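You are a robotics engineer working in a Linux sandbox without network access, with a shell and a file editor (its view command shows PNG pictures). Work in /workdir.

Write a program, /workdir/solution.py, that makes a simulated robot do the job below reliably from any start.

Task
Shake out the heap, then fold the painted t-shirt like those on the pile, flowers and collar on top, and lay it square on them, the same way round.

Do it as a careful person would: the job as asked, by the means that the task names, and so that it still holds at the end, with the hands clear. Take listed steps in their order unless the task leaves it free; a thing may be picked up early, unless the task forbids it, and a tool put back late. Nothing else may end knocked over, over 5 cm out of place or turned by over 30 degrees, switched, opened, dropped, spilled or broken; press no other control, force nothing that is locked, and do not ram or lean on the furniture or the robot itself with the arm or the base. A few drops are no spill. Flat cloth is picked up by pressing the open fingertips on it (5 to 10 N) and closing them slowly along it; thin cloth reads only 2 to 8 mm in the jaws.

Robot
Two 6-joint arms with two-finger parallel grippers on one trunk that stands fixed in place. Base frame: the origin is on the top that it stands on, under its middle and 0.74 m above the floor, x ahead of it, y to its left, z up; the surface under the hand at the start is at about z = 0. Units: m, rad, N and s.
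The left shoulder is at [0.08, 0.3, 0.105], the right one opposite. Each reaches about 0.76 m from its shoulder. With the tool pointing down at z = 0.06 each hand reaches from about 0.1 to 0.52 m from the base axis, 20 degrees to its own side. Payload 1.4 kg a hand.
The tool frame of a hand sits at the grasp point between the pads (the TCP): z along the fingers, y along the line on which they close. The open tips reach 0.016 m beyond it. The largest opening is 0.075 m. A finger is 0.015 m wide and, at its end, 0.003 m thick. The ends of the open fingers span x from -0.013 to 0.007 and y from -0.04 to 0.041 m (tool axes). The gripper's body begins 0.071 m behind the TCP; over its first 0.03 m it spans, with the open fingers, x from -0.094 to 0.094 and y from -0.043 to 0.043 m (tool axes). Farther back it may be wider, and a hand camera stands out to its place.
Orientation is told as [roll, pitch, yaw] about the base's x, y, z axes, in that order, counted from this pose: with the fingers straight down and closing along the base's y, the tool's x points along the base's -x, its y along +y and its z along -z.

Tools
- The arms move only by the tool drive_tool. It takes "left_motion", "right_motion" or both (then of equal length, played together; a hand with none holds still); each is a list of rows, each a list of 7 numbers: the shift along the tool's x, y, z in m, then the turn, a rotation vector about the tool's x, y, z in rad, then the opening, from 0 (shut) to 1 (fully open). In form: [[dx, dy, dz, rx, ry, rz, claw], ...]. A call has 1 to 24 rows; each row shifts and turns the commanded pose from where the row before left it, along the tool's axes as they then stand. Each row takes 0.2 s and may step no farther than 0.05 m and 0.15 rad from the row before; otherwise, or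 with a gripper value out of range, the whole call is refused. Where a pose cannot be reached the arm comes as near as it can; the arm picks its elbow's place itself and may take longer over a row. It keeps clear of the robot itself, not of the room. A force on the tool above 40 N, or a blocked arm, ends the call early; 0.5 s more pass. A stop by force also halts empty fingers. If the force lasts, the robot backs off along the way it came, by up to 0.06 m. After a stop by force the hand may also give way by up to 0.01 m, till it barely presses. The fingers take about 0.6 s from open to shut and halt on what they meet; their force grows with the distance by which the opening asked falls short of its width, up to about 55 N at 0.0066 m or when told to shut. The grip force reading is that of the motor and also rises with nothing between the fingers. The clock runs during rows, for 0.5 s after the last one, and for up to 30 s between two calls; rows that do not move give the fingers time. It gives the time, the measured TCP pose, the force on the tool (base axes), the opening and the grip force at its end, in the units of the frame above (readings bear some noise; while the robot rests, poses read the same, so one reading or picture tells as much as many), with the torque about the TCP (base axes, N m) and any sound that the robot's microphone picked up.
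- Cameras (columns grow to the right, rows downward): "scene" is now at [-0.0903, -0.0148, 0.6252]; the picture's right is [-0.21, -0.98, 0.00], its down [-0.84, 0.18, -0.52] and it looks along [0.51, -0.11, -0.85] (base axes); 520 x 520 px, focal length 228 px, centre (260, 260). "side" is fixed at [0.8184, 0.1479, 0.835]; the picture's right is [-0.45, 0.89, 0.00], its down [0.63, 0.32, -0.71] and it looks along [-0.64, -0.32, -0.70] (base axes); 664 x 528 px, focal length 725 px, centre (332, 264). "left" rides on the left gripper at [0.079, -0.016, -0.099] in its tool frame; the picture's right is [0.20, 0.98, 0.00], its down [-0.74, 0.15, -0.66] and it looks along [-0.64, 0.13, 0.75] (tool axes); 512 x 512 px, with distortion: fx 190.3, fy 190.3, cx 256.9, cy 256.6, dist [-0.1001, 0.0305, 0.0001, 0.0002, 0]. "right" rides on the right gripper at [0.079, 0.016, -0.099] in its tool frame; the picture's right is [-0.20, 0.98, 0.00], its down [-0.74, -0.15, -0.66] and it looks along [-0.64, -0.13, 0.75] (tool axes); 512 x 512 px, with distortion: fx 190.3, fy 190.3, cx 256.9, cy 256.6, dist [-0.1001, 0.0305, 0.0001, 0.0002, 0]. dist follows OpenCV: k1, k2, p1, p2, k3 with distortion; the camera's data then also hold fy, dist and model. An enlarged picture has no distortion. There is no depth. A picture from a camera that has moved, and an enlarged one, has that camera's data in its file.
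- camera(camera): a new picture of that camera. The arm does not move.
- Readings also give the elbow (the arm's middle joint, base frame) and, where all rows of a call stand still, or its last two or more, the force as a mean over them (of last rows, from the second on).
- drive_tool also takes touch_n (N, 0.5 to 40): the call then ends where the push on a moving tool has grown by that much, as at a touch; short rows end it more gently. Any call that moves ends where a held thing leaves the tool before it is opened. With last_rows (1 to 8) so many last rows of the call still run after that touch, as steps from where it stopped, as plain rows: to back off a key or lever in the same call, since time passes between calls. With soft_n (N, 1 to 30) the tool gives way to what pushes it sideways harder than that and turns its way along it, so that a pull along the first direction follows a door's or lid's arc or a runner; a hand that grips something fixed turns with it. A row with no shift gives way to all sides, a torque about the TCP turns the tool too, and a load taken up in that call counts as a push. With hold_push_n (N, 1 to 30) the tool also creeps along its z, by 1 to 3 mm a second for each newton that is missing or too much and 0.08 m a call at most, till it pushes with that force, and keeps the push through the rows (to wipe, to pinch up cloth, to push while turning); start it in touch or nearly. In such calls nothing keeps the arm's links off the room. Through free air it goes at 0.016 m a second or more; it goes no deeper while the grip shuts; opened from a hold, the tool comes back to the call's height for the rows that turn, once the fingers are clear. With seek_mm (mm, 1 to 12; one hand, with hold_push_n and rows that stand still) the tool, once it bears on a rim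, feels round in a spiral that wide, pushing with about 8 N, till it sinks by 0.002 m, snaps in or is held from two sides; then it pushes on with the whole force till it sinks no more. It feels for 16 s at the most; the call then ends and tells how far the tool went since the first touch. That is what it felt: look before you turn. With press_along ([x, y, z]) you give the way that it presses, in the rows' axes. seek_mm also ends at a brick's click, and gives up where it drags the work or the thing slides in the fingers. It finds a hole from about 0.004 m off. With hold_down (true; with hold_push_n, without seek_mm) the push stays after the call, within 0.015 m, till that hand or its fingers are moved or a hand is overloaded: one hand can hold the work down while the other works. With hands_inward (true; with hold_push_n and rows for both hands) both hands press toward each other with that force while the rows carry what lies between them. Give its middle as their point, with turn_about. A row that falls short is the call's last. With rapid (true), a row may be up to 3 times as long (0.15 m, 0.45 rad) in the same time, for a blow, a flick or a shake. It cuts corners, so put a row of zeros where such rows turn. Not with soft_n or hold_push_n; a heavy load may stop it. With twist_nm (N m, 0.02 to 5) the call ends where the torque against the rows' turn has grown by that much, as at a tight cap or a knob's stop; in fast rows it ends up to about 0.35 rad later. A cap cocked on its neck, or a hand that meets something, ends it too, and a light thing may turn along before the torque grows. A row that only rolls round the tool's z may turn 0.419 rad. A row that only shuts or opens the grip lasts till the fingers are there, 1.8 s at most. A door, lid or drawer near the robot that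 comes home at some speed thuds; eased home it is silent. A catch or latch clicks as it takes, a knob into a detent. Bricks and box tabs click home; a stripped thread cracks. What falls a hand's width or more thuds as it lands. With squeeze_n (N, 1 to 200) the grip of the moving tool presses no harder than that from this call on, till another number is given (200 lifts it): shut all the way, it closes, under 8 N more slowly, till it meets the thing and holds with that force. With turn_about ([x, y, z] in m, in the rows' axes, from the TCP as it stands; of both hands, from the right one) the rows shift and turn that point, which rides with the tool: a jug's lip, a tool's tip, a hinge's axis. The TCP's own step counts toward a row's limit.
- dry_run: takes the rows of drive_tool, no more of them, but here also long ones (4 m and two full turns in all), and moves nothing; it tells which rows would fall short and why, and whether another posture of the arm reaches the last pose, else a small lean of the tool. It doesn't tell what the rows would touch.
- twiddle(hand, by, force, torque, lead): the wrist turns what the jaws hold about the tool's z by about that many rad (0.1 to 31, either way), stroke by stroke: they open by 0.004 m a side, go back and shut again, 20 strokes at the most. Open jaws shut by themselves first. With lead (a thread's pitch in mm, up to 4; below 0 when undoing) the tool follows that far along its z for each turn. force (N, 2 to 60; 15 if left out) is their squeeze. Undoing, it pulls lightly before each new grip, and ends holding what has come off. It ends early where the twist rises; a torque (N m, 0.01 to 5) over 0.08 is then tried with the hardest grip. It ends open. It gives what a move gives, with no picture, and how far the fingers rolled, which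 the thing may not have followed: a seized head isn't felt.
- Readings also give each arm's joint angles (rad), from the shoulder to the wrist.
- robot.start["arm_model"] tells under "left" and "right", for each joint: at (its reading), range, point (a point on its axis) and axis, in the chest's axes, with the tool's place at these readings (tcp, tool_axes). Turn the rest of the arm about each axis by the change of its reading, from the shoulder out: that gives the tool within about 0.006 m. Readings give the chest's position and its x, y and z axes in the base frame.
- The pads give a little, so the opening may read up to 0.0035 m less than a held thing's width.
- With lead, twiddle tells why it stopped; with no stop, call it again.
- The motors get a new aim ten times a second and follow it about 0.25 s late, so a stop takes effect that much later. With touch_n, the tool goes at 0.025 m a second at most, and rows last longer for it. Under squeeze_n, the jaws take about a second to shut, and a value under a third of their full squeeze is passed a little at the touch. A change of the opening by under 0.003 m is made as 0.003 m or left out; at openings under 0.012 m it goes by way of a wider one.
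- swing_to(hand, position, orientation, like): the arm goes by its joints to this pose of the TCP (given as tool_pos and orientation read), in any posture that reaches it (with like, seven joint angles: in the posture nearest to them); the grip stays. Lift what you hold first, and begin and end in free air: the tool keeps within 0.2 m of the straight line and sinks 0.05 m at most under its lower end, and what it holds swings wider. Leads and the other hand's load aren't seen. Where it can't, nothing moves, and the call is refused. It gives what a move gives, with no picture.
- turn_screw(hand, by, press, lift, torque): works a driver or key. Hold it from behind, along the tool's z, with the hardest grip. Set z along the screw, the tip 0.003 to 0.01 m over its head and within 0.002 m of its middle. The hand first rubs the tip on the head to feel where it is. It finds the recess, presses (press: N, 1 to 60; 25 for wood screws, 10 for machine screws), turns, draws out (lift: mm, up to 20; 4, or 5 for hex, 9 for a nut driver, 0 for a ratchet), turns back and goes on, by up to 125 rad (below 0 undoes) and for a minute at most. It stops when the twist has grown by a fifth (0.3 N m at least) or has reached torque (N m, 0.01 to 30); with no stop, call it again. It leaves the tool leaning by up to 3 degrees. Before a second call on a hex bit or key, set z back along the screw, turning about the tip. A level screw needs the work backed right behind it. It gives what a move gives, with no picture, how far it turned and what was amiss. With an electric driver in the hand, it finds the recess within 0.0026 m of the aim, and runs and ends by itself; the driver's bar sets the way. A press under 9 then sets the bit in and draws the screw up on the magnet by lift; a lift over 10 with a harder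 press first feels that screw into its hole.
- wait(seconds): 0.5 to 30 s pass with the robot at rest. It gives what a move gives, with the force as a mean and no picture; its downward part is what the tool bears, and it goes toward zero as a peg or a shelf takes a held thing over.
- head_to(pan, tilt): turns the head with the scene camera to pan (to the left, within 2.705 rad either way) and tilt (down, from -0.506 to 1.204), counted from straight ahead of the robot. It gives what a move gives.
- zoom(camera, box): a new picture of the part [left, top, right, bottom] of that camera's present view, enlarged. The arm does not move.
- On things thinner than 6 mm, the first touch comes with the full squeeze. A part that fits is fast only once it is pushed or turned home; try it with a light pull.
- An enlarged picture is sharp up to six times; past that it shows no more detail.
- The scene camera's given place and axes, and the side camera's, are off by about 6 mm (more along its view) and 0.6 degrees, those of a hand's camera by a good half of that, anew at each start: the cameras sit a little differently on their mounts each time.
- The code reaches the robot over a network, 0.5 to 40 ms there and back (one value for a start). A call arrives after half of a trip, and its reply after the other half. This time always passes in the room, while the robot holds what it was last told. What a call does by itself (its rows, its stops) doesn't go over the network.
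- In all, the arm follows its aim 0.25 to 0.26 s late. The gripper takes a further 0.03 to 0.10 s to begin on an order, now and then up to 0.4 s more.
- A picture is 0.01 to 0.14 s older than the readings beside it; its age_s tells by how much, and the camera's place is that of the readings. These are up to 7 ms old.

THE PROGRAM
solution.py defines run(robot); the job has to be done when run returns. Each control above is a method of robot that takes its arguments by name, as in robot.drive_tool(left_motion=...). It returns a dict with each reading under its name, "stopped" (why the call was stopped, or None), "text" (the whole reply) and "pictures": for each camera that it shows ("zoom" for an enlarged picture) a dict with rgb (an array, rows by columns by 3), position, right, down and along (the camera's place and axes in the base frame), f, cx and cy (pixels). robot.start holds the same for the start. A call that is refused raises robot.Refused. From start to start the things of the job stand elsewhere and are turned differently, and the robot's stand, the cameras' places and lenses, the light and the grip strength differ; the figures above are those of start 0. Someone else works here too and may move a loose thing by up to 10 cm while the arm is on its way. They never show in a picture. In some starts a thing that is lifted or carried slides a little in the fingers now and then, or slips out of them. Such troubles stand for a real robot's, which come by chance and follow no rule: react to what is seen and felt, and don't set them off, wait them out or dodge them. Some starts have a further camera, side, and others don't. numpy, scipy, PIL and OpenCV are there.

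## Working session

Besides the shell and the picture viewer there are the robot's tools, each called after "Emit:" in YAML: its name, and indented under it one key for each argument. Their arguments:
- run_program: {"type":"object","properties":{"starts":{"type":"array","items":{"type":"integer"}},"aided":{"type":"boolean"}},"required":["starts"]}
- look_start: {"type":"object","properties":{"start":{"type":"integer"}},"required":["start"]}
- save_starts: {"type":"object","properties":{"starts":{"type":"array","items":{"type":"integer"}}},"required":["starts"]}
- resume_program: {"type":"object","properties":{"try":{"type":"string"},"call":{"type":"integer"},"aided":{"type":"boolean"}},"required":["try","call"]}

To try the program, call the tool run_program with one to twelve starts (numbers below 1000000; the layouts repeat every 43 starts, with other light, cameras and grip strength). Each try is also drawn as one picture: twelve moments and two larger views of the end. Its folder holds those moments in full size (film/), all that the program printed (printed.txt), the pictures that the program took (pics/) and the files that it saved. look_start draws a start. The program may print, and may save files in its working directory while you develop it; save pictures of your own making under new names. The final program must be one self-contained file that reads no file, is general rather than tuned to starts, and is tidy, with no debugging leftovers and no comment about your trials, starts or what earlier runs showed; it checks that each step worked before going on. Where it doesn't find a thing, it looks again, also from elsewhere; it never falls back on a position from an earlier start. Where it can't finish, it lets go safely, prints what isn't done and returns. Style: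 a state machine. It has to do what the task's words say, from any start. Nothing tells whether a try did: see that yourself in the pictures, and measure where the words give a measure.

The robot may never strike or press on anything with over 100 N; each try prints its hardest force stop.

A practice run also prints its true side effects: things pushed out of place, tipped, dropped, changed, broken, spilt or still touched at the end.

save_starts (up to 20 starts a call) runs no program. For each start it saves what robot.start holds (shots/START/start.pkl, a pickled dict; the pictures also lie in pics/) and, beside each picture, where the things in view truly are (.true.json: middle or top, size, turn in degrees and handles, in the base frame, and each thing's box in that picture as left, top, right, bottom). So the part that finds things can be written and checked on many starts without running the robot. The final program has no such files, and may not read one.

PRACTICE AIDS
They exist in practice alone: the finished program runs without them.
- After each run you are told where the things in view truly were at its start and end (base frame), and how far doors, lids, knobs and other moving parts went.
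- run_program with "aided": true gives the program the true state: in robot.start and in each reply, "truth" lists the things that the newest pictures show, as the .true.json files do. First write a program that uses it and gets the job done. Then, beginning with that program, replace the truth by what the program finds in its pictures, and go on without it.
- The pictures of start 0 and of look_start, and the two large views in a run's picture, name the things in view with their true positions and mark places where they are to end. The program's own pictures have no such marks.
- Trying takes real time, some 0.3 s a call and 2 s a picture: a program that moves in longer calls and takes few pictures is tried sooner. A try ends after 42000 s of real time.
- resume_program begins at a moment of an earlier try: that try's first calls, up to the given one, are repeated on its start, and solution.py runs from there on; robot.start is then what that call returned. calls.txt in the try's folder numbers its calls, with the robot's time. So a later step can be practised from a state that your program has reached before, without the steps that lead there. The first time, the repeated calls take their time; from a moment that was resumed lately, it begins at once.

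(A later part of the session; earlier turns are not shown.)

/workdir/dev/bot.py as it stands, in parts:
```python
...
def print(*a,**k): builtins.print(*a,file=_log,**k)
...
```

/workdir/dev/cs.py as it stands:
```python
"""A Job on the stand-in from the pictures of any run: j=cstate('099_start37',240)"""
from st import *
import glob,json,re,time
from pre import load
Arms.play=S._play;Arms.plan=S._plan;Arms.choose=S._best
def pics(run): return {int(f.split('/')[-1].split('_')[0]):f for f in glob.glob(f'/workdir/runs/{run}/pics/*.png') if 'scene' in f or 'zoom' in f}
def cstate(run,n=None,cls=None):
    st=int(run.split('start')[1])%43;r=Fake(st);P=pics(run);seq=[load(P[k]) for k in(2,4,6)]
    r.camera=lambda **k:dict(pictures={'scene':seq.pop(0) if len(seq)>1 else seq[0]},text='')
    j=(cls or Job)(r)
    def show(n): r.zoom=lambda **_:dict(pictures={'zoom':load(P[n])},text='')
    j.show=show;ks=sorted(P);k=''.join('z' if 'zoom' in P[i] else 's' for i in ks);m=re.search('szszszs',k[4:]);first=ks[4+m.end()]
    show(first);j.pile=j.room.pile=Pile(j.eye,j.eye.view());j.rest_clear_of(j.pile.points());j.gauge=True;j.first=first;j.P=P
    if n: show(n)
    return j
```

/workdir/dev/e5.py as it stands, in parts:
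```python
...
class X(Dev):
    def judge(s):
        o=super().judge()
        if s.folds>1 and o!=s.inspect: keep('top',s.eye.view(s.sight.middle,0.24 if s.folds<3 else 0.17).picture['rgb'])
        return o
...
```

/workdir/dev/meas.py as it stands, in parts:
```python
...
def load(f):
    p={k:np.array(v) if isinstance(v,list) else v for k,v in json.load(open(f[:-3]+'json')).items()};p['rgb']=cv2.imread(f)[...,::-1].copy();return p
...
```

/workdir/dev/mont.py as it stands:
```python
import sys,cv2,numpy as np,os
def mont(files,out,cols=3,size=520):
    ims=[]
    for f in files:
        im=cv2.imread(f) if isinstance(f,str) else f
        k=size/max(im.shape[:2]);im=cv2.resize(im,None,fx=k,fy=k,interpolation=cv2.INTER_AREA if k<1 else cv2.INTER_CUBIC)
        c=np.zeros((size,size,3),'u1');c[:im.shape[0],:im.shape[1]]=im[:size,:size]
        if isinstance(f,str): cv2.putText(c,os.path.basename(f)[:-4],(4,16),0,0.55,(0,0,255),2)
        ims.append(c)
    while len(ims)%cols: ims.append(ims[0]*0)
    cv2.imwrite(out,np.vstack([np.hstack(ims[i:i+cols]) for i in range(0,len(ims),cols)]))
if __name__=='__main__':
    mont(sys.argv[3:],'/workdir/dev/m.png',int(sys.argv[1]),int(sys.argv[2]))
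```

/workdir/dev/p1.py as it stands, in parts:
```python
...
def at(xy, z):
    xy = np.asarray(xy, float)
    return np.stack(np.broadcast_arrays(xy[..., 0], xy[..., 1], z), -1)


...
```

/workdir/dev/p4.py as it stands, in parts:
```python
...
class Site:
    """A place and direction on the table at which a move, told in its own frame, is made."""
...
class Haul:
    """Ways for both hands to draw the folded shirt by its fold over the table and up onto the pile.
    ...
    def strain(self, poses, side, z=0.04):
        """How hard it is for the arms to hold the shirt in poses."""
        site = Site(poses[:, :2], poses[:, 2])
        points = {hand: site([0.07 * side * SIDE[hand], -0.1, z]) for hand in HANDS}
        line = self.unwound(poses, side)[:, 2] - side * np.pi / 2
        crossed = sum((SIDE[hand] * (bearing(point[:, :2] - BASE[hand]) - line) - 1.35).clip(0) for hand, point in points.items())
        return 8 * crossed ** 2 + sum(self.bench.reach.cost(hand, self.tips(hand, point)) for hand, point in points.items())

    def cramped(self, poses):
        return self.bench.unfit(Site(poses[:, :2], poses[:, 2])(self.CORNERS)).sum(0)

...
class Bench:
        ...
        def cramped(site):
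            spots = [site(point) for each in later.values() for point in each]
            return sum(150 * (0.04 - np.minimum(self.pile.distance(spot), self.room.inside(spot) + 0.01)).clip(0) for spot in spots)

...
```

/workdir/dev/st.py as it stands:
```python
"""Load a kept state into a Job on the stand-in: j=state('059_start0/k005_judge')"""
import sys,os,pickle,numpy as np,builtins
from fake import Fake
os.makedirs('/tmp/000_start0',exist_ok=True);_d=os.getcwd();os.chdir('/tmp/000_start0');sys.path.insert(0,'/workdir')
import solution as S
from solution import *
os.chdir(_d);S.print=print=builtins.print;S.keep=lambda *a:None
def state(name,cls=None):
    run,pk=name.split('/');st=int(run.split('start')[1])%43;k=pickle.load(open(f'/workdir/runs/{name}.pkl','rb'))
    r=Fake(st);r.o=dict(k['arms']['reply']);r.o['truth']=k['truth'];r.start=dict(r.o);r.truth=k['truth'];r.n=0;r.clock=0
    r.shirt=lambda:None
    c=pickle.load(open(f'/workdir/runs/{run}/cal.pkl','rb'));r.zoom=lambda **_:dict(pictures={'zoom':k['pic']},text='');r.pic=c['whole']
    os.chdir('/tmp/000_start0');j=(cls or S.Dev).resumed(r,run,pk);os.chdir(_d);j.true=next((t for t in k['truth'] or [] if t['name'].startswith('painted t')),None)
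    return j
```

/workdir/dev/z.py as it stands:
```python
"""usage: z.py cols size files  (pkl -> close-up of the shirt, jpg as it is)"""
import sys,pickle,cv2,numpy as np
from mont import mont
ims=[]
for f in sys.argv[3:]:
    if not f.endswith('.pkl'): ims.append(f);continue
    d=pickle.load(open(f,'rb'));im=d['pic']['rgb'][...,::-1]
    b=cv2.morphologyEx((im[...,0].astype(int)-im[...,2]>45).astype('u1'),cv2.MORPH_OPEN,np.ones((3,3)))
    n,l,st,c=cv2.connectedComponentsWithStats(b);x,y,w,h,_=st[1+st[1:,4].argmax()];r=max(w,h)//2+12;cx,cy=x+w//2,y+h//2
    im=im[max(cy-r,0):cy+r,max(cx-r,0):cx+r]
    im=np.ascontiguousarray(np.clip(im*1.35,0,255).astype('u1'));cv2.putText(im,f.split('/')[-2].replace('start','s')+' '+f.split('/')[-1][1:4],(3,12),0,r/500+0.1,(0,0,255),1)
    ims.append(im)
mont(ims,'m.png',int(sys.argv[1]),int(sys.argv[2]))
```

```bash
cd /workdir/runs; sed -n '/def tug/,/^    def [a-z]*(self):/p' 097_start4/solution.py | head -60; grep -n -A22 "STATE tug" 097_start4/log.txt | cut -c1-200; grep -n -A16 "STATE tug" 097_start17/log.txt | cut -c1-200; cd ../dev; sed -n '/^class Reach/,$p' p1.py
```

```text
    def tug(self):
        """Draw an end of the shirt that lies askew on the pile sideways into place."""
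        self.tugs += 1
        point, shift = self.verdict.remedy()
        grips, cost = self.grips(*({hand: (point, self.pile.axes[:, 1])} for hand in HANDS), slack=0.9)[0]
        if cost > 12:
            raise Setback("the shirt's edge is out of reach")
        self.pinch(grips)
        self.arms.move_true(through([dict.fromkeys(grips, (point + 1.15 * shift + rise * UP, None, None)) for rise in (0.035, 0.02)], 0.02))
        self.release(*grips)
        return self.inspect


# ================================================================ development hooks
import builtins, os, re, time, pickle
np.set_printoptions(precision=3, suppress=True, linewidth=220)
_log = open('log.txt', 'w', buffering=1)
def print(*a, **k): builtins.print(*a, file=_log, **k)
START = int(re.findall(r'start(\d+)', os.getcwd())[-1])
class Spy:
    def __init__(s, robot):
        s._r = robot; s.start = robot.start; s.Refused = robot.Refused; s.n = 0; s.clock = 0; s.truth = robot.start.get('truth'); s.t0 = time.time()
    def __getattr__(s, name):
        def call(**k):
            t = time.time(); out = getattr(s._r, name)(**k); s.n += 1
            if out.get('truth'): s.truth = out['truth']
            if 'clock' in out:
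                extra = [l for l in out['text'].split('\n') if not l.startswith(('left_', 'right_', 'chest', 'clock', 'head', 'stops so')) and 'joints allow' not in l]
                hs = [h for h in HANDS if h + '_motion' in k]
                print(f'  [{s.n} {name} wall {time.time()-t:.0f} dt {out["clock"]-s.clock:.1f} t {out["clock"]}]', *[f'{h[0].upper()} {out[h+"_tool_pos"]} F{out[h+"_wrist_force"]} w {out[h+"_grip_width"]}' for h in hs], *(['!!', extra] if extra else []))
                s.clock = out['clock']
            return out
        return call
    def shirt(s):
        return next((t for t in s.truth or [] if t['name'].startswith('painted t')), None)
_count = [0]
def keep(name, im, obj=None):
    _count[0] += 1
    f = f'k{_count[0]:03d}_{name}'
    print('KEEP', f, obj['n'] if obj else '')
    cv2.imwrite(f + '.jpg', im[..., ::-1], [cv2.IMWRITE_JPEG_QUALITY, 92])
    if obj: pickle.dump(obj, open(f + '.pkl', 'wb'))
def _mark(im,g,lie):
    P=lambda c:np.round(g.cell(c)[...,::-1]).astype(np.int32)
    for p in P(lie.placed(lie.fit,lie.RIM)): cv2.circle(im,tuple(p.tolist()),1,(255,255,0),-1)
def _plain(o,skip): return {k:v for k,v in vars(o).items() if k not in skip}
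class Dev(Job):
    def __init__(s,robot):
        s.robot=robot;super().__init__(robot);s.state='start'
    @classmethod
    def resumed(cls,robot,run,pkl):
        c=pickle.load(open(f'/workdir/runs/{run}/cal.pkl','rb'));d=pickle.load(open(f'/workdir/runs/{run}/{pkl}.pkl','rb'));pickle.dump(c,open('cal.pkl','wb'))
        def init(e,robot):
            e.robot=robot;e.error,e.table_blue,e.whole=c['err'],c['tb'],c['whole'];r=c['room'];e.room=Room(r['normals'],r['offsets'],r['walled'])
            if not c.get('v2'): e.error=(e.error.reshape(2,3)@camera_axes(e.whole)).ravel()
        Eye.__init__=init
        if 'arms' in d: robot.start=dict(d['arms']['reply'])
        s=cls(robot);robot.n=d['n'];s.arms.error=c['aerr'];s.pile=Pile.__new__(Pile);vars(s.pile).update(d['pile']);s.pile.eye=s.eye;s.room.pile=s.pile;s.pile.covered=False
        if 'arms' in d: vars(s.arms).update(d['arms']);vars(s).update(d['job'])
        else:
292:STATE tug call 166 t 289.5 wall 2660
293-PINCH {'left': (array([0.593, 0.163]), array([0.52, 0.03, 0.06]))}
294-  [167 drive_tool wall 2 dt 2.6 t 292.1] L [0.5911, 0.161, 0.1271] F[-6.6, 2.0, -3.2] w 0.0403
295-  [lag [ 3. -2. -3.] tip [0.591 0.165 0.104] 0
296-  [168 drive_tool wall 30 dt 1.7 t 293.8] L [0.5936, 0.1557, 0.0754] F[2.0, -0.5, 10.4] w 0.0403
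297-  [lag [-20.   7. -45.] tip [0.593 0.16  0.053] 0
298-  [169 drive_tool wall 63 dt 2.4 t 296.2] L [0.5945, 0.1565, 0.0754] F[2.2, -0.4, 12.3] w 0.002
299-  [lag [-23.   7. -49.] tip [0.594 0.161 0.053] 0
300-  [170 drive_tool wall 30 dt 1.3 t 297.5] L [0.596, 0.1557, 0.0917] F[-8.4, 2.3, -3.4] w 0.002
301-  [lag [1. 0. 2.] tip [0.595 0.161 0.069] 0
302-  [171 drive_tool wall 23 dt 1.1 t 298.6] L [0.6233, 0.1629, 0.0949] F[0.3, -0.8, 0.0] w 0.002
303-  [lag [ 1.  3. -4.] tip [0.623 0.168 0.072] 0
304-  [172 drive_tool wall 130 dt 6.8 t 305.4] L [0.6039, 0.1675, 0.1455] F[7.6, -1.4, 2.8] w 0.0299
305-  [lag [0. 5. 5.] tip [0.604 0.172 0.123] 0
306-STATE inspect call 172 t 305.4 wall 2938
307-  [173 drive_tool wall 5 dt 1.5 t 306.9] L [0.3987, 0.3685, 0.1167] F[2.2, -0.8, 0.9] w 0.0299
308-  [lag [ 2. -1.  2.] tip [0.391 0.368 0.098] 0
309-FINAL {'name': 'painted t-shirt', 'centre': [0.534, 0.202, 0.055], 'corners': [[0.61, 0.312, 0.044], [0.426, 0.286, 0.055], [0.451, 0.088, 0.054], [0.649, 0.101, 0.05]], 'top_z': 0.079, 'own_corne
310-OWN corners [[-95, -94, 44], [91, -107, 55], [107, 92, 54], [-89, 120, 50]] neck [-8, 121, 33] hem,cuffs [[-19, 53, 49], [38, 46, 48], [65, 49, 61], [-98, 32, 35]] top 0.079 est [8, 3, 0]
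311-KEEP k012_inspect 174
312-  [175 head_to wall 1 dt 1.5 t 308.4]
313-  [178 head_to wall 1 dt 1.6 t 310.0]
314-  [181 head_to wall 2 dt 2.1 t 312.1]
386:STATE tug call 203 t 355.8 wall 3571
387-PINCH {'right': (array([ 0.491, -0.385]), array([ 0.02,  0.1 , -1.76]))}
388-  [204 drive_tool wall 4 dt 3.9 t 359.7] R [0.4904, -0.3781, 0.1226] F[-2.8, -0.2, -1.0] w 0.0394
389-  [lag [ 3. -1. -3.] tip [ 0.488 -0.384  0.104] 0
390-  [205 drive_tool wall 21 dt 1.7 t 361.4] R [0.4942, -0.3767, 0.0641] F[3.2, -0.1, 7.8] w 0.0394
391-  [lag [ -6.   4. -25.] tip [ 0.492 -0.383  0.046] 0
392-  [206 drive_tool wall 56 dt 2.3 t 363.7] R [0.4966, -0.3783, 0.0617] F[-1.9, -0.3, 6.3] w 0.002
393-  [lag [ -9.   7. -25.] tip [ 0.494 -0.385  0.043] 0
394-  [207 drive_tool wall 28 dt 1.1 t 364.8] R [0.4937, -0.38, 0.0884] F[3.0, 0.2, -0.9] w 0.002
395-  [lag [ 2. -0.  1.] tip [ 0.491 -0.386  0.07 ] 0
396-  [208 drive_tool wall 24 dt 1.2 t 366.0] R [0.5054, -0.3945, 0.0862] F[4.8, -0.3, 1.3] w 0.002
397-  [lag [ 3. -3. -0.] tip [ 0.506 -0.401  0.067] 0
398-  [209 drive_tool wall 37 dt 1.9 t 367.9] R [0.4993, -0.3918, 0.1501] F[-1.9, 0.1, -0.9] w 0.03
399-  [lag [ 3. -0. -2.] tip [ 0.499 -0.399  0.131] 0
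400-STATE inspect call 209 t 367.9 wall 3742
401-  [210 drive_tool wall 4 dt 2.5 t 370.4] R [0.2196, -0.5507, 0.1193] F[2.4, -2.7, 1.3] w 0.03
402-  [lag [ 2. -1. -2.] tip [ 0.22  -0.551  0.102] 0
class Reach:
    """A table of how hard it is for each hand to bring its fingertips to a point."""
    LOW, STEP, SHAPE = np.array([-0.06, -0.57, 0.0]), np.array([0.025, 0.025, 0.06]), (33, 47, 12)

    def __init__(self, room):
        points = self.LOW + self.STEP * np.moveaxis(np.indices(self.SHAPE), 0, -1)
        self.costs = {}
        for hand in HANDS:
            costs = np.full(self.SHAPE, 10.0)
            for tilt in np.arange(-0.64, 1.9, 0.08):
                axes = tool_axes(hand, points, [tilt, 0, 0])
                awkward = 1.5 * (abs(tilt) - 0.3 - 4 * points[..., 2]).clip(0)
                hopeful = (costs > awkward) & (inverse(hand, points, axes)[..., 3] < JOINT_HIGH[3])
                faults = room.fault(hand, points[hopeful], axes[hopeful])
                costs[hopeful] = np.minimum(costs[hopeful], awkward[hopeful] + 100 * faults)
            self.costs[hand] = costs

    def cost(self, hand, points):
        cells = np.moveaxis((points - self.LOW) / self.STEP, -1, 0)
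        return ndimage.map_coordinates(self.costs[hand], cells.reshape(3, -1), order=1, cval=10).reshape(cells.shape[1:])
```

```bash
cd /workdir/dev; cat > t98.py <<'E'
from st import *
import glob
def lastjudge(run):
    last=None
    for l in open(f'/workdir/runs/{run}/log.txt'):
        if l.startswith('KEEP') and 'judge' in l: last=l.split()[1]
        if l.startswith('OWN'): break
    return f'{run}/{last}'
if __name__=='__main__':
  np.set_printoptions(precision=1,suppress=True,linewidth=200)
  for run in sys.argv[1:]:
    j=state(lastjudge(run));j.state='x';h=Haul(j);pile=j.pile
    T=sorted([x for x in j.robot.truth if x['name'].startswith('folded')],key=lambda x:-x['centre'][2])[0]
    print(run,'pile',(100*pile.middle).round(),np.degrees(pile.angle).round(1),'true',T['yaw'])
    offs=np.linspace(-0.12,0.12,7)
    for back,z in((0.36,0.04),(0.28,0.04),(0.28,0.2),(0.12,0.135)):
        P=at(Site(pile.middle,pile.angle)(np.c_[offs,0*offs+back,0*offs])[:,:2],pile.angle)
        print('  ',back,z,'strain',np.minimum(h.strain(P,1,z),h.strain(P,-1,z)).clip(0,99),'cramped',h.cramped(P) if z==0.04 else '')
E
python3 t98.py 101_start17 101_start18 101_start20 101_start38 101_start41 101_start7 101_start29 098_start0 097_start24 097_start8
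```

```text
101_start17 pile [ 48. -31.] 130.5 true 131.0
   0.36 0.04 strain [6.5 6.4 5.5 2.4 1.1 1.  0.7] cramped [6.2 1.  0.  0.  0.1 0.7 1.5]
   0.28 0.04 strain [6.6 6.6 3.  1.3 0.6 0.4 0.3] cramped [7.3 1.6 0.1 0.  0.  0.  0.1]
   0.28 0.2 strain [3.1 3.4 0.5 0.2 0.1 0.  0. ] cramped 
   0.12 0.135 strain [1.5 1.5 0.7 0.2 0.1 0.  0. ] cramped 
101_start18 pile [ 60. -25.] 135.5 true 135.0
   0.36 0.04 strain [8.1 6.7 6.6 2.9 1.3 0.6 0.4] cramped [12.3  5.1  0.4  0.   0.   0.   0. ]
   0.28 0.04 strain [6.1 6.  5.2 2.  0.7 0.5 0.3] cramped [12.3  5.1  0.4  0.   0.   0.   0. ]
   0.28 0.2 strain [2.  1.7 1.4 0.3 0.1 0.  0. ] cramped 
   0.12 0.135 strain [2.4 2.3 1.  0.4 0.2 0.  0. ] cramped 
101_start20 pile [ 51. -16.] 127.8 true 131.0
   0.36 0.04 strain [1.9 0.7 0.4 0.2 0.1 0.  0. ] cramped [0.1 0.  0.  0.  0.6 1.3 1.3]
   0.28 0.04 strain [2.  0.7 0.3 0.1 0.  0.  0. ] cramped [0.1 0.  0.  0.  0.1 0.3 0.1]
   0.28 0.2 strain [0.3 0.  0.  0.  0.  0.  0. ] cramped 
   0.12 0.135 strain [2.9 0.2 0.  0.  0.  0.  0. ] cramped 
101_start38 pile [ 57. -23.] 127.5 true 133.0
   0.36 0.04 strain [6.1 3.3 1.5 0.6 0.5 0.2 0.1] cramped [0.1 0.  0.  0.  0.  0.  0.5]
   0.28 0.04 strain [6.  2.6 1.2 0.6 0.3 0.2 0. ] cramped [0.4 0.  0.  0.  0.  0.  0. ]
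   0.28 0.2 strain [2.7 0.5 0.2 0.  0.  0.  0. ] cramped 
   0.12 0.135 strain [3.4 0.8 0.4 0.2 0.  0.  0. ] cramped 
101_start41 pile [ 65. -35.] 142.7 true 142.0
   0.36 0.04 strain [19.1 10.  10.   9.9  6.4  6.1  6.4] cramped [3.2 0.2 0.  0.  0.  0.  0. ]
   0.28 0.04 strain [10.1 10.   6.2  6.5  6.1  5.8  2.5] cramped [2.  0.1 0.  0.  0.  0.  0. ]
   0.28 0.2 strain [10.  10.   2.3  2.7  3.2  2.   0.5] cramped 
   0.12 0.135 strain [10.1 10.   1.9  1.2  0.9  0.6  0.4] cramped 
101_start7 pile [ 49. -23.] 109.7 true 112.0
   0.36 0.04 strain [0.9 0.5 0.3 0.1 0.  0.  0. ] cramped [0.  0.1 0.6 1.4 1.1 1.4 1.9]
   0.28 0.04 strain [0.8 0.5 0.3 0.1 0.  0.  0. ] cramped [0.  0.  0.2 0.5 0.1 0.  0.1]
   0.28 0.2 strain [0.1 0.  0.  0.3 0.8 1.3 1.6] cramped 
   0.12 0.135 strain [0.6 0.3 0.1 0.  0.  0.  0. ] cramped 
101_start29 pile [54. 17.] 162.9 true 161.0
   0.36 0.04 strain [0.4 0.2 0.  0.  0.  0.  0. ] cramped [0. 0. 0. 0. 0. 0. 0.]
   0.28 0.04 strain [0.6 0.4 0.2 0.1 0.  0.  0. ] cramped [0. 0. 0. 0. 0. 0. 0.]
   0.28 0.2 strain [0. 0. 0. 0. 0. 0. 0.] cramped 
   0.12 0.135 strain [0.9 0.6 0.5 0.3 0.2 0.1 0. ] cramped 
098_start0 pile [ 59. -31.] 146.5 true 146.0
   0.36 0.04 strain [10.4 10.1  9.   6.1  6.3  5.8  2.9] cramped [21.4 14.4  7.3  2.1  0.1  0.   0. ]
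   0.28 0.04 strain [10.2  9.1  6.2  5.8  4.4  2.1  1.1] cramped [18.4 11.4  4.8  0.9  0.   0.   0. ]
   0.28 0.2 strain [10.   8.   3.3  1.7  0.7  0.4  0.2] cramped 
   0.12 0.135 strain [2.5 2.6 1.1 0.6 0.4 0.2 0.1] cramped 
097_start24 pile [55. 16.] 192.2 true -167.0
   0.36 0.04 strain [10.4  8.2  2.   0.9  0.5  0.3  0.1] cramped [16.5  9.5  3.2  0.4  0.   0.   0. ]
   0.28 0.04 strain [10.4  5.   1.   0.5  0.3  0.1  0. ] cramped [13.7  6.7  1.6  0.1  0.   0.   0. ]
   0.28 0.2 strain [10.   3.3  0.2  0.   0.   0.   0. ] cramped 
   0.12 0.135 strain [2.5 0.3 0.  0.  0.  0.  0. ] cramped 
097_start8 pile [56. 19.] 203.3 true -155.0
   0.36 0.04 strain [10.9 10.5 10.3  2.3  1.3  0.8  0.5] cramped [27.6 19.7 13.   7.   2.9  0.6  0. ]
   0.28 0.04 strain [10.7 10.5  2.4  0.8  0.5  0.3  0.2] cramped [20.9 14.   7.9  3.5  0.8  0.   0. ]
   0.28 0.2 strain [10.2 10.   1.   0.1  0.   0.   0. ] cramped 
   0.12 0.135 strain [1.5 0.5 0.2 0.  0.  0.  0. ] cramped 
```

```bash
cd /workdir/dev; sed -n '/^class Eye/,/^class Verdict/p' p2.py; for r in ../runs/101_*; do echo -n "$r: "; grep "^LOOK" $r/log.txt | sed 's/.*pile //' | uniq | tr '\n' ';'; python3 - <<E
import pickle,glob
f=sorted(glob.glob('$r/k*judge.pkl'))
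for g in (f[0],f[-1]):
    T=[x for x in pickle.load(open(g,'rb'))['truth'] if x['name'].startswith('folded')]
    print([(t['centre'][:2],t['yaw']) for t in T],end=' ')
print()
E
done
```

```text
class Eye:
    """The scene camera, which looks at the table through enlarged pictures."""
    GRID = Grid((-0.16, 0.86), (-0.62, 0.62), 0.002)

    def __init__(self, robot):
        self.robot = robot
        self.error = np.zeros(6)
        self.room, self.table_blue = find_table([self.face(pan) for pan in (-1.6, 1.6, 0.0)])

    @property
    def place(self):
        return self.whole["position"] + camera_axes(self.whole) @ self.error[3:]

    def face(self, pan=0.0, tilt=0.98):
        self.robot.head_to(pan=float(pan), tilt=tilt)
        self.whole = self.robot.camera(camera="scene")["pictures"]["scene"]
        return self.whole

    def close_up(self, points):
        """An enlarged picture that holds all the points."""
        pixels = project(self.whole, np.asarray(points), self.error)
        size = np.array(self.whole["rgb"].shape[1::-1])
        half = np.minimum(np.ptp(pixels, axis=0).max() / 2 + 2, size / 2)
        middle = np.clip((pixels.min(0) + pixels.max(0)) / 2, half, size - half)
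        box = [float(v) for v in (*(middle - half), *(middle + half))]
        return self.robot.zoom(camera="scene", box=box)["pictures"]["zoom"]

    def uncovered(self, points, balls, radii):
        """By what angle points stand clear of the balls in the picture."""
        rays, rims = points - self.whole["position"], balls - self.whole["position"]
        cosines = (rays / norm(rays)[..., None]) @ (rims / norm(rims)[:, None]).T
        return (np.arccos(cosines.clip(-1, 1)) - radii / norm(rims)).min(-1)

    def view(self, middle=(0.33, 0.0), radius=0.5):
        ring = [at(np.asarray(middle) + radius * heading(a), 0) for a in np.arange(12) * np.pi / 6]
        return View(self, self.close_up(ring))

    def sees_flowers(self, points):
        """Whether there is yellow paint about the points."""
        picture = self.close_up(points)
        columns, rows = project(picture, points, self.error).T
        blue, green = (ndimage.map_coordinates(hue, [rows, columns], order=1) for hue in hues(picture["rgb"]))
        blue -= self.table_blue
        return np.mean((blue < -0.25) & (green > 0.08)) > 0.01 and np.mean(blue > 0.47) > 0.3

    def onto_table(self, points):
        """Where raised points seem to lie on the table."""
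        return (self.place + (points - self.place) * self.place[2] / (self.place[2] - points[..., 2:]))[..., :2]

    def at_height(self, xy, z):
        """Where things at a height are that seem to lie on the table at xy."""
        return self.place[:2] + (xy - self.place[:2]) * (1 - z / self.place[2])


class View:
    """One picture laid on the table, split into cloth and painted flowers."""

    def __init__(self, eye, picture):
        self.grid, self.picture = eye.GRID, picture
        self.rgb, self.seen = top_view(picture, self.grid, 0.0, eye.error)
        blue, green = hues(self.rgb, 0.7)
        blue -= eye.table_blue
        cloth = morph(self.seen & (blue > 0.47), cv2.MORPH_OPEN, 1)
        self.yellow = self.seen & (blue < -0.25) & (green > 0.08) & morph(cloth, cv2.MORPH_DILATE, 6)
        self.cloth = ndimage.binary_fill_holes(morph(cloth | self.yellow, cv2.MORPH_CLOSE, 2))


class Pile:
    """The folded shirts: a box whose own y axis points to the collar."""
    HEIGHT = 0.042

    def __init__(self, eye, view):
        self.eye = eye
        fits = []
        for part in blobs(view.cloth, 5000):
            flowers = eye.at_height(view.grid.xy[part & view.yellow], self.HEIGHT)
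            if len(flowers) > 100:
                fits.append((*self.fit(view.grid, part), flowers))
        if not fits or min(fit[0] for fit in fits) > 0.007:
            raise Setback("the pile is not to be seen")
        _, (x, y, angle, width, length), flowers = min(fits, key=lambda fit: fit[0])
        if width > length:
            angle, width, length = angle + np.pi / 2, length, width
        self.angle = angle + np.pi * ((flowers.mean(0) - [x, y]) @ across(heading(angle)) > 0)
        self.middle, self.size = [x, y] + 0.004 * self.axes[:, 1], np.array([width + 0.008, length + 0.018])
        self.flowers, self.covered = (flowers[::len(flowers) // 80] - self.middle) @ self.axes, False

    @property
    def axes(self):
        return turn(2, self.angle)[:2, :2]

    def shadow(self, x, y, angle, width, length, heights=(0.025, 0.038)):
        """Where the box's eight corners seem to lie on the table."""
        corners = np.array([[1, 1], [-1, 1], [-1, -1], [1, -1]]) * [width / 2, length / 2] @ turn(2, angle)[:2, :2].T + [x, y]
        return np.vstack([self.eye.onto_table(at(corners, z)) for z in heights])

    def fit(self, grid, part):
        rim = grid.outline(part)[::3]
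        (x, y), (width, length), degrees = cv2.minAreaRect(self.eye.at_height(rim, self.HEIGHT / 2).astype(np.float32))

        def misfit(box):
            ways = np.array([heading(box[2] + k * np.pi / 2) for k in range(4)])
            return (rim @ ways.T - (self.shadow(*box) @ ways.T).max(0)).max(1)

        box = least_squares(misfit, [x, y, np.radians(degrees), width, length], loss="cauchy", f_scale=0.002, max_nfev=25).x
        return np.abs(misfit(box)).mean(), box

    def follow(self, view):
        """Find the pile again by its flowers, in case it has been moved, and note whether they are covered."""
        yellow = cv2.GaussianBlur(view.yellow.astype(np.float32), (0, 0), 1.0)

        def shown(poses):
            flowers = poses[:, None, :2] + spun(self.flowers, poses[:, 2:])
            return view.grid.sample(yellow, self.eye.onto_table(at(flowers, self.HEIGHT))).mean(1)

        pose = np.r_[self.middle, self.angle]
        searches = [np.mgrid[-0.009:0.01:0.0015, -0.009:0.01:0.0015, -0.1:0.11:0.025]]
        if shown(pose[None])[0] < 0.55 and view.cloth[self.mask(view.grid, -0.015)].mean() < 0.98:
            searches.insert(0, np.mgrid[-0.128:0.13:0.008, -0.128:0.13:0.008, -0.6:0.61:0.15])
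        for steps in searches:
            poses = pose + steps.reshape(3, -1).T
            shares = shown(poses)
            pose = poses[shares.argmax()]
        if shares.max() > 0.6:
            self.middle, self.angle = pose[:2], pose[2]
        self.covered = shares.max() < 0.3

    def mask(self, grid, margin=0.007):
        points = self.shadow(*self.middle, self.angle, *(self.size + 2 * margin), (0.0, 0.036))
        return grid.fill(hull(points))

    def points(self):
        """Points all over the top of the pile with one more shirt on it."""
        return at(self.middle + np.mgrid[-0.6:0.61:0.1, -0.6:0.61:0.1].reshape(2, -1).T * self.size @ self.axes.T, 0.05)

    def distance(self, xy):
        """How far points lie from the pile; below zero on it."""
        return (np.abs((np.asarray(xy)[..., :2] - self.middle) @ self.axes) - self.size / 2).max(-1)

    def over(self, points):
        """The points, raised where fingertips would else run into the pile."""
        return at(points, np.maximum(points[..., 2], np.interp(self.distance(points), [0.025, 0.05], [self.HEIGHT + 0.023, 0])))

    def clearance(self, points):
        """How far points are from the pile with one more shirt on it."""
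        return np.hypot(self.distance(points).clip(0), (points[..., 2] - self.HEIGHT - 0.025).clip(0))


class Gauge:
    """Measures cloth on the pile by matching pictures from three places of the head; the bare pile sets their errors."""
    GRID = Grid((-0.18, 0.18), (-0.18, 0.18), 0.00125)

    def __init__(self, eye, pile):
        self.eye, self.pile = eye, pile
        self.pan = bearing(pile.middle - [-0.16, 0.0])
        usual = eye.view(pile.middle, 0.2).picture
        pictures, cells, _ = self.pictures()
        top = (np.abs(self.GRID.xy) < [0.075, 0.095]).all(-1)
        self.errors = []
        for picture in pictures:
            def misfit(turns, blur):
                error = eye.error + np.r_[0.01 * (turns - 1), 0, 0, 0]
                return self.texture(self.light(picture, cells, error) - self.light(usual, cells, eye.error), blur)[top]

            turns = np.ones(3)
            for blur in (8, 4, 2):
                turns = least_squares(misfit, turns, diff_step=0.03, max_nfev=8, args=(blur,)).x
            self.errors.append(eye.error + np.r_[0.01 * (turns - 1), 0, 0, 0])

    def pictures(self):
        """The three pictures, the grid's cells on top of the pile, and where the first picture is taken from."""
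        pile, pictures, places = self.pile, [], []
        for pan, tilt in ((0.0, 0.25), (-0.8, 0.9), (0.8, 0.9)):
            self.eye.face(self.pan + pan, tilt)
            pictures.append(self.eye.close_up(at(pile.middle + 0.19 * heading(np.arange(8) * np.pi / 4), pile.HEIGHT)))
            places.append(self.eye.place)
        self.eye.face()
        return pictures, at(pile.middle + self.GRID.xy @ pile.axes.T, pile.HEIGHT), places[0]

    @staticmethod
    def colours(picture, points, error):
        return cv2.remap(picture["rgb"], project(picture, points, error).astype(np.float32), None, cv2.INTER_LINEAR, borderMode=cv2.BORDER_REPLICATE)

    def light(self, *view):
        return np.log(self.colours(*view).sum(2, dtype=np.float32) + 24)

    @staticmethod
    def texture(light, blur):
        return cv2.GaussianBlur(light, (0, 0), blur) - cv2.GaussianBlur(light, (0, 0), 4 * blur)

    def measure(self):
        """Points of the cloth on the pile or sticking out from it, in the pile's frame, and which of them are yellow.

        The far flank cannot be seen, and is taken to fill half of the space hidden behind the top.
        """
        pictures, cells, place = self.pictures()

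        def raised(z):
            return place + (cells - place) * (place[2] - z) / (place[2] - self.pile.HEIGHT)

        heights, matches = np.arange(0, 0.125, 0.0025), []
        for z in heights:
            textures = [self.texture(self.light(picture, raised(z), error), 0.8) for picture, error in zip(pictures, self.errors)]
            a, b, c = (each / np.sqrt(cv2.GaussianBlur(each ** 2, (0, 0), 2) + 1e-5) for each in textures)
            matches.append(cv2.GaussianBlur(a * b + b * c + c * a, (0, 0), 3))
        points = raised(ndimage.median_filter(heights[np.argmax(matches, 0)], 5)[..., None])
        blue, green = hues(self.colours(pictures[0], cells, self.errors[0]), 0.7)
        blue -= self.eye.table_blue
        cloth = ndimage.binary_fill_holes(morph(blue > 0.47, cv2.MORPH_OPEN, 1))
        cloth &= (points[..., 2] > self.pile.HEIGHT + 0.005) | (self.pile.distance(points) > 0.012)
        cloth &= (np.max(matches, 0) > 1.0) | (self.pile.distance(points) < 0)
        sunk = [raised(points[..., 2:] - share * (points[..., 2:] - self.pile.HEIGHT).clip(0))[cloth] for share in (0, 0.15, 0.3, 0.45)]
        points, yellow = np.vstack(sunk), ((blue < -0.25) & (green > 0.08))[cloth]
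        return at((points[:, :2] - self.pile.middle) @ self.pile.axes, points[:, 2]), np.pad(yellow, (0, 3 * len(yellow)))


class Verdict:
../runs/101_start13: [0.378 0.368] 209;[([0.378, 0.366], -151.0), ([0.386, 0.364], -153.0)] [([0.378, 0.366], -151.0), ([0.386, 0.364], -153.0)] 
../runs/101_start15: [ 0.511 -0.185] 116;[([0.512, -0.183], 121.0), ([0.51, -0.191], 118.0)] [([0.51, -0.191], 118.0), ([0.512, -0.183], 121.0)] 
../runs/101_start17: [ 0.484 -0.308] 131;[([0.485, -0.303], 131.0), ([0.491, -0.314], 131.0)] [([0.485, -0.303], 131.0), ([0.491, -0.314], 131.0)] 
../runs/101_start18: [ 0.602 -0.251] 136;[([0.604, -0.247], 135.0), ([0.605, -0.255], 133.0)] [([0.604, -0.247], 135.0), ([0.605, -0.255], 133.0)] 
../runs/101_start2: [0.534 0.134] 162;[([0.542, 0.139], 162.0), ([0.546, 0.131], 159.0)] [([0.542, 0.139], 162.0), ([0.546, 0.131], 159.0)] 
../runs/101_start20: [ 0.507 -0.162] 128;[([0.506, -0.16], 131.0), ([0.506, -0.168], 129.0)] [([0.506, -0.16], 131.0), ([0.506, -0.168], 129.0)] 
../runs/101_start23: [ 0.526 -0.182] 129;[([0.534, -0.173], 129.0), ([0.533, -0.181], 127.0)] [([0.534, -0.173], 129.0), ([0.533, -0.181], 127.0)] 
../runs/101_start29: [0.544 0.175] 163;[([0.549, 0.177], 161.0), ([0.553, 0.17], 158.0)] [([0.549, 0.177], 161.0), ([0.553, 0.17], 158.0)] 
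../runs/101_start37: [ 0.462 -0.162] 117;[([0.471, -0.156], 120.0), ([0.469, -0.164], 118.0)] [([0.471, -0.156], 120.0), ([0.469, -0.164], 118.0)] 
../runs/101_start38: [ 0.571 -0.229] 128;[([0.573, -0.227], 133.0), ([0.573, -0.235], 130.0)] [([0.573, -0.227], 133.0), ([0.573, -0.235], 130.0)] 
../runs/101_start41: [ 0.652 -0.349] 143;[([0.658, -0.341], 142.0), ([0.659, -0.349], 139.0)] [([0.658, -0.341], 142.0), ([0.659, -0.349], 139.0)] 
../runs/101_start7: [ 0.483 -0.228] 107;[ 0.494 -0.231] 110;[([0.489, -0.223], 110.0), ([0.485, -0.23], 108.0)] [([0.494, -0.233], 109.0), ([0.499, -0.225], 112.0)] 
```

```bash
cd /workdir/runs; grep -n -B1 -A16 "def remedy" 097_start4/solution.py; grep -n "flanks" 097_start4/solution.py; grep -n -A12 "    def inspect(self" 097_start4/solution.py; cd ../dev; cat t91.py | head -40; cat t92.py | head -30; ls ../runs/*/k*_relief.pkl | wc -l
```

```text
644-
645:    def remedy(self):
646-        """Where to pinch an end of the shirt that lies off to one side, and the shift that puts it right; None if that is no help."""
647-        end = np.abs(self.flanks.mean(1)).argmax()
648-        error = self.flanks[end].mean()
649-        if not 0.01 < abs(error) < 0.07 or self.flowers > 0.07:
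650-            return None
651-        x = self.flanks[end, int(error < 0)] + 0.022 * np.sign(error)
652-        return at(self.pile.middle + self.pile.axes @ [x, self.ENDS[end]], self.pile.HEIGHT + 0.004), at(-error * self.pile.axes[:, 0], 0)
653-
654-    def holds(self):
655-        """Points on the cloth near its corners, with the way inward at each."""
656-        middle, pile = self.points[:, :2].mean(0), self.pile
657-        for way in heading(np.pi / 4 + np.arange(8) * np.pi / 4):
658-            tip = self.rim[(self.rim @ way).argmax()]
659-            inward = unit(middle - tip)
660-            point = tip + 0.035 * inward
661-            xy = pile.middle + pile.axes @ point
384:    flanks = np.min([beside(-2, -10), beside(-2, 10), beside(-7, -14), beside(-7, 14)], 0)
385:    contrast = np.minimum(ahead, flanks + 0.1) - inside
633:        self.flanks = np.array([np.percentile(band, [25, 75]) if len(band) else (0, 0) for band in bands])
647:        end = np.abs(self.flanks.mean(1)).argmax()
648:        error = self.flanks[end].mean()
651:        x = self.flanks[end, int(error < 0)] + 0.022 * np.sign(error)
2095:        v=s.verdict;print('CHECK flanks',(v.flanks*1000).round().tolist(),'off',(v.offsets*1000).round(),'bulge',(v.bulges*1000).round(),np.round(list(v.measures.values()),1),'OK' if o is None else 'REDO')
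1960:    def inspect(self):
1961-        """Measure the shirt on the pile, and unless it lies neatly, put it straight or take it off again."""
1962-        self.arms.park()
1963-        self.verdict = Verdict(self.pile, *self.gauge.measure())
1964-        flaws = self.verdict.flaws()
1965-        self.undone = flaws and "the shirt is on the pile, but " + ", ".join(flaws)
1966-        if not flaws:
1967-            return None
1968-        return self.tug if self.tugs < 1 and self.verdict.remedy() else self.take_off
1969-
1970-    def tug(self):
1971-        """Draw an end of the shirt that lies askew on the pile sideways into place."""
1972-        self.tugs += 1
"""packets before each stack pinch in 099, with the number of calls that followed"""
from cs import *
from mont import mont
from scipy.spatial import cKDTree
ims=[]
for s in(33,34,35,36,38,39,40,41,42):
    j=cstate(f'099_start{s}');ks=sorted(j.P);k=''.join('z' if 'zoom' in j.P[i] else 's' for i in ks)
    L=[l.split() for l in open(f'../runs/099_start{s}/calls.txt')];z=[i for i,l in enumerate(L) if l[3]=='zoom'];Z=[i for i in ks if 'zoom' in j.P[i]]
    for n,m in list(enumerate(re.finditer('szszszs',k[4:])))[1:]:
        i=4+m.start()-1;back=[]
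        while True:
            j.show(ks[i]);g=j.look()
            if j.grid.area(g.mask)>0.06: break
            back.insert(0,(ks[i],g));i-=1
        for p,g in back:
            q=Z.index(p);t=[float(l[1]) for l in L[z[q]:z[q+1]] if l[3] in('drive_tool','zoom')];mid=j.eye.at_height(g.middle,0.02)
            im=top_view(g.view.picture,Grid((mid[0]-.17,mid[0]+.17),(mid[1]-.17,mid[1]+.17),0.0012),0.02)[0]
            im=np.ascontiguousarray(np.clip(im[...,::-1]*1.25,0,255).astype('u1'));cv2.putText(im,f'{s}.{n} {p} c{len(t)-1}',(5,22),0,0.7,(0,0,255),2);ims.append(im);print(s,n,p,np.diff(t).round(1))
mont(ims,'m.png',8,245)
"""lie fits on kept looks: misfit and error against the truth"""
from cs import *
S.print=lambda *a,**k:None
for f in sorted(glob.glob('../runs/09[178]*/k*judge.pkl')):
    run=f.split('/')[-2];k=pickle.load(open(f,'rb'));c=pickle.load(open(f'../runs/{run}/cal.pkl','rb'))
    if k['pile']['middle'][1]>0 or k['job']['folds']>1: continue
    j=Job.__new__(Job);e=j.eye=Eye.__new__(Eye);e.error,e.table_blue,e.whole=c['err'],c['tb'],c['whole'];r=c['room'];j.room=Room(r['normals'],r['offsets'],r['walled']);j.grid=e.GRID
    e.view=lambda:View(e,k['pic']);j.pile=Pile.__new__(Pile);vars(j.pile).update(k['pile'],eye=e);j.pile.follow=lambda v:0
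    g=j.look();pm=j.pile.mask(j.grid)
    if j.grid.area(g.mask)<0.045: continue
    t=next(t for t in k['truth'] if t['name'].startswith('painted t'));out=[]
    for s in(Sight(g.view,blobs(g.mask&~pm,1)[0],pm),g):
        L=Lie(s);p=L.placed(L.fit,np.array([(0,-.015),(.16,-.43),(-.16,-.43)]));oc=np.array(t['own_corners'])[:2,:2]
        out+=[round(L.misfit*1000,1),round(1000*max(norm(p[0]-t['neck'][:2]),min(norm(p[1:]-oc).max(),norm(p[1:]-oc[::-1]).max())))]
    if abs(out[0]-out[2])>0.2: print(run,f[-14:-10],round(j.grid.area(g.mask),3),out)
39
```

```bash
cd /workdir/dev; python3 z.py 4 400 $(ls ../runs/101_*/k*_relief.jpg) $(ls ../runs/098_start32/k*_relief.jpg)
```

```text
(no output)
```

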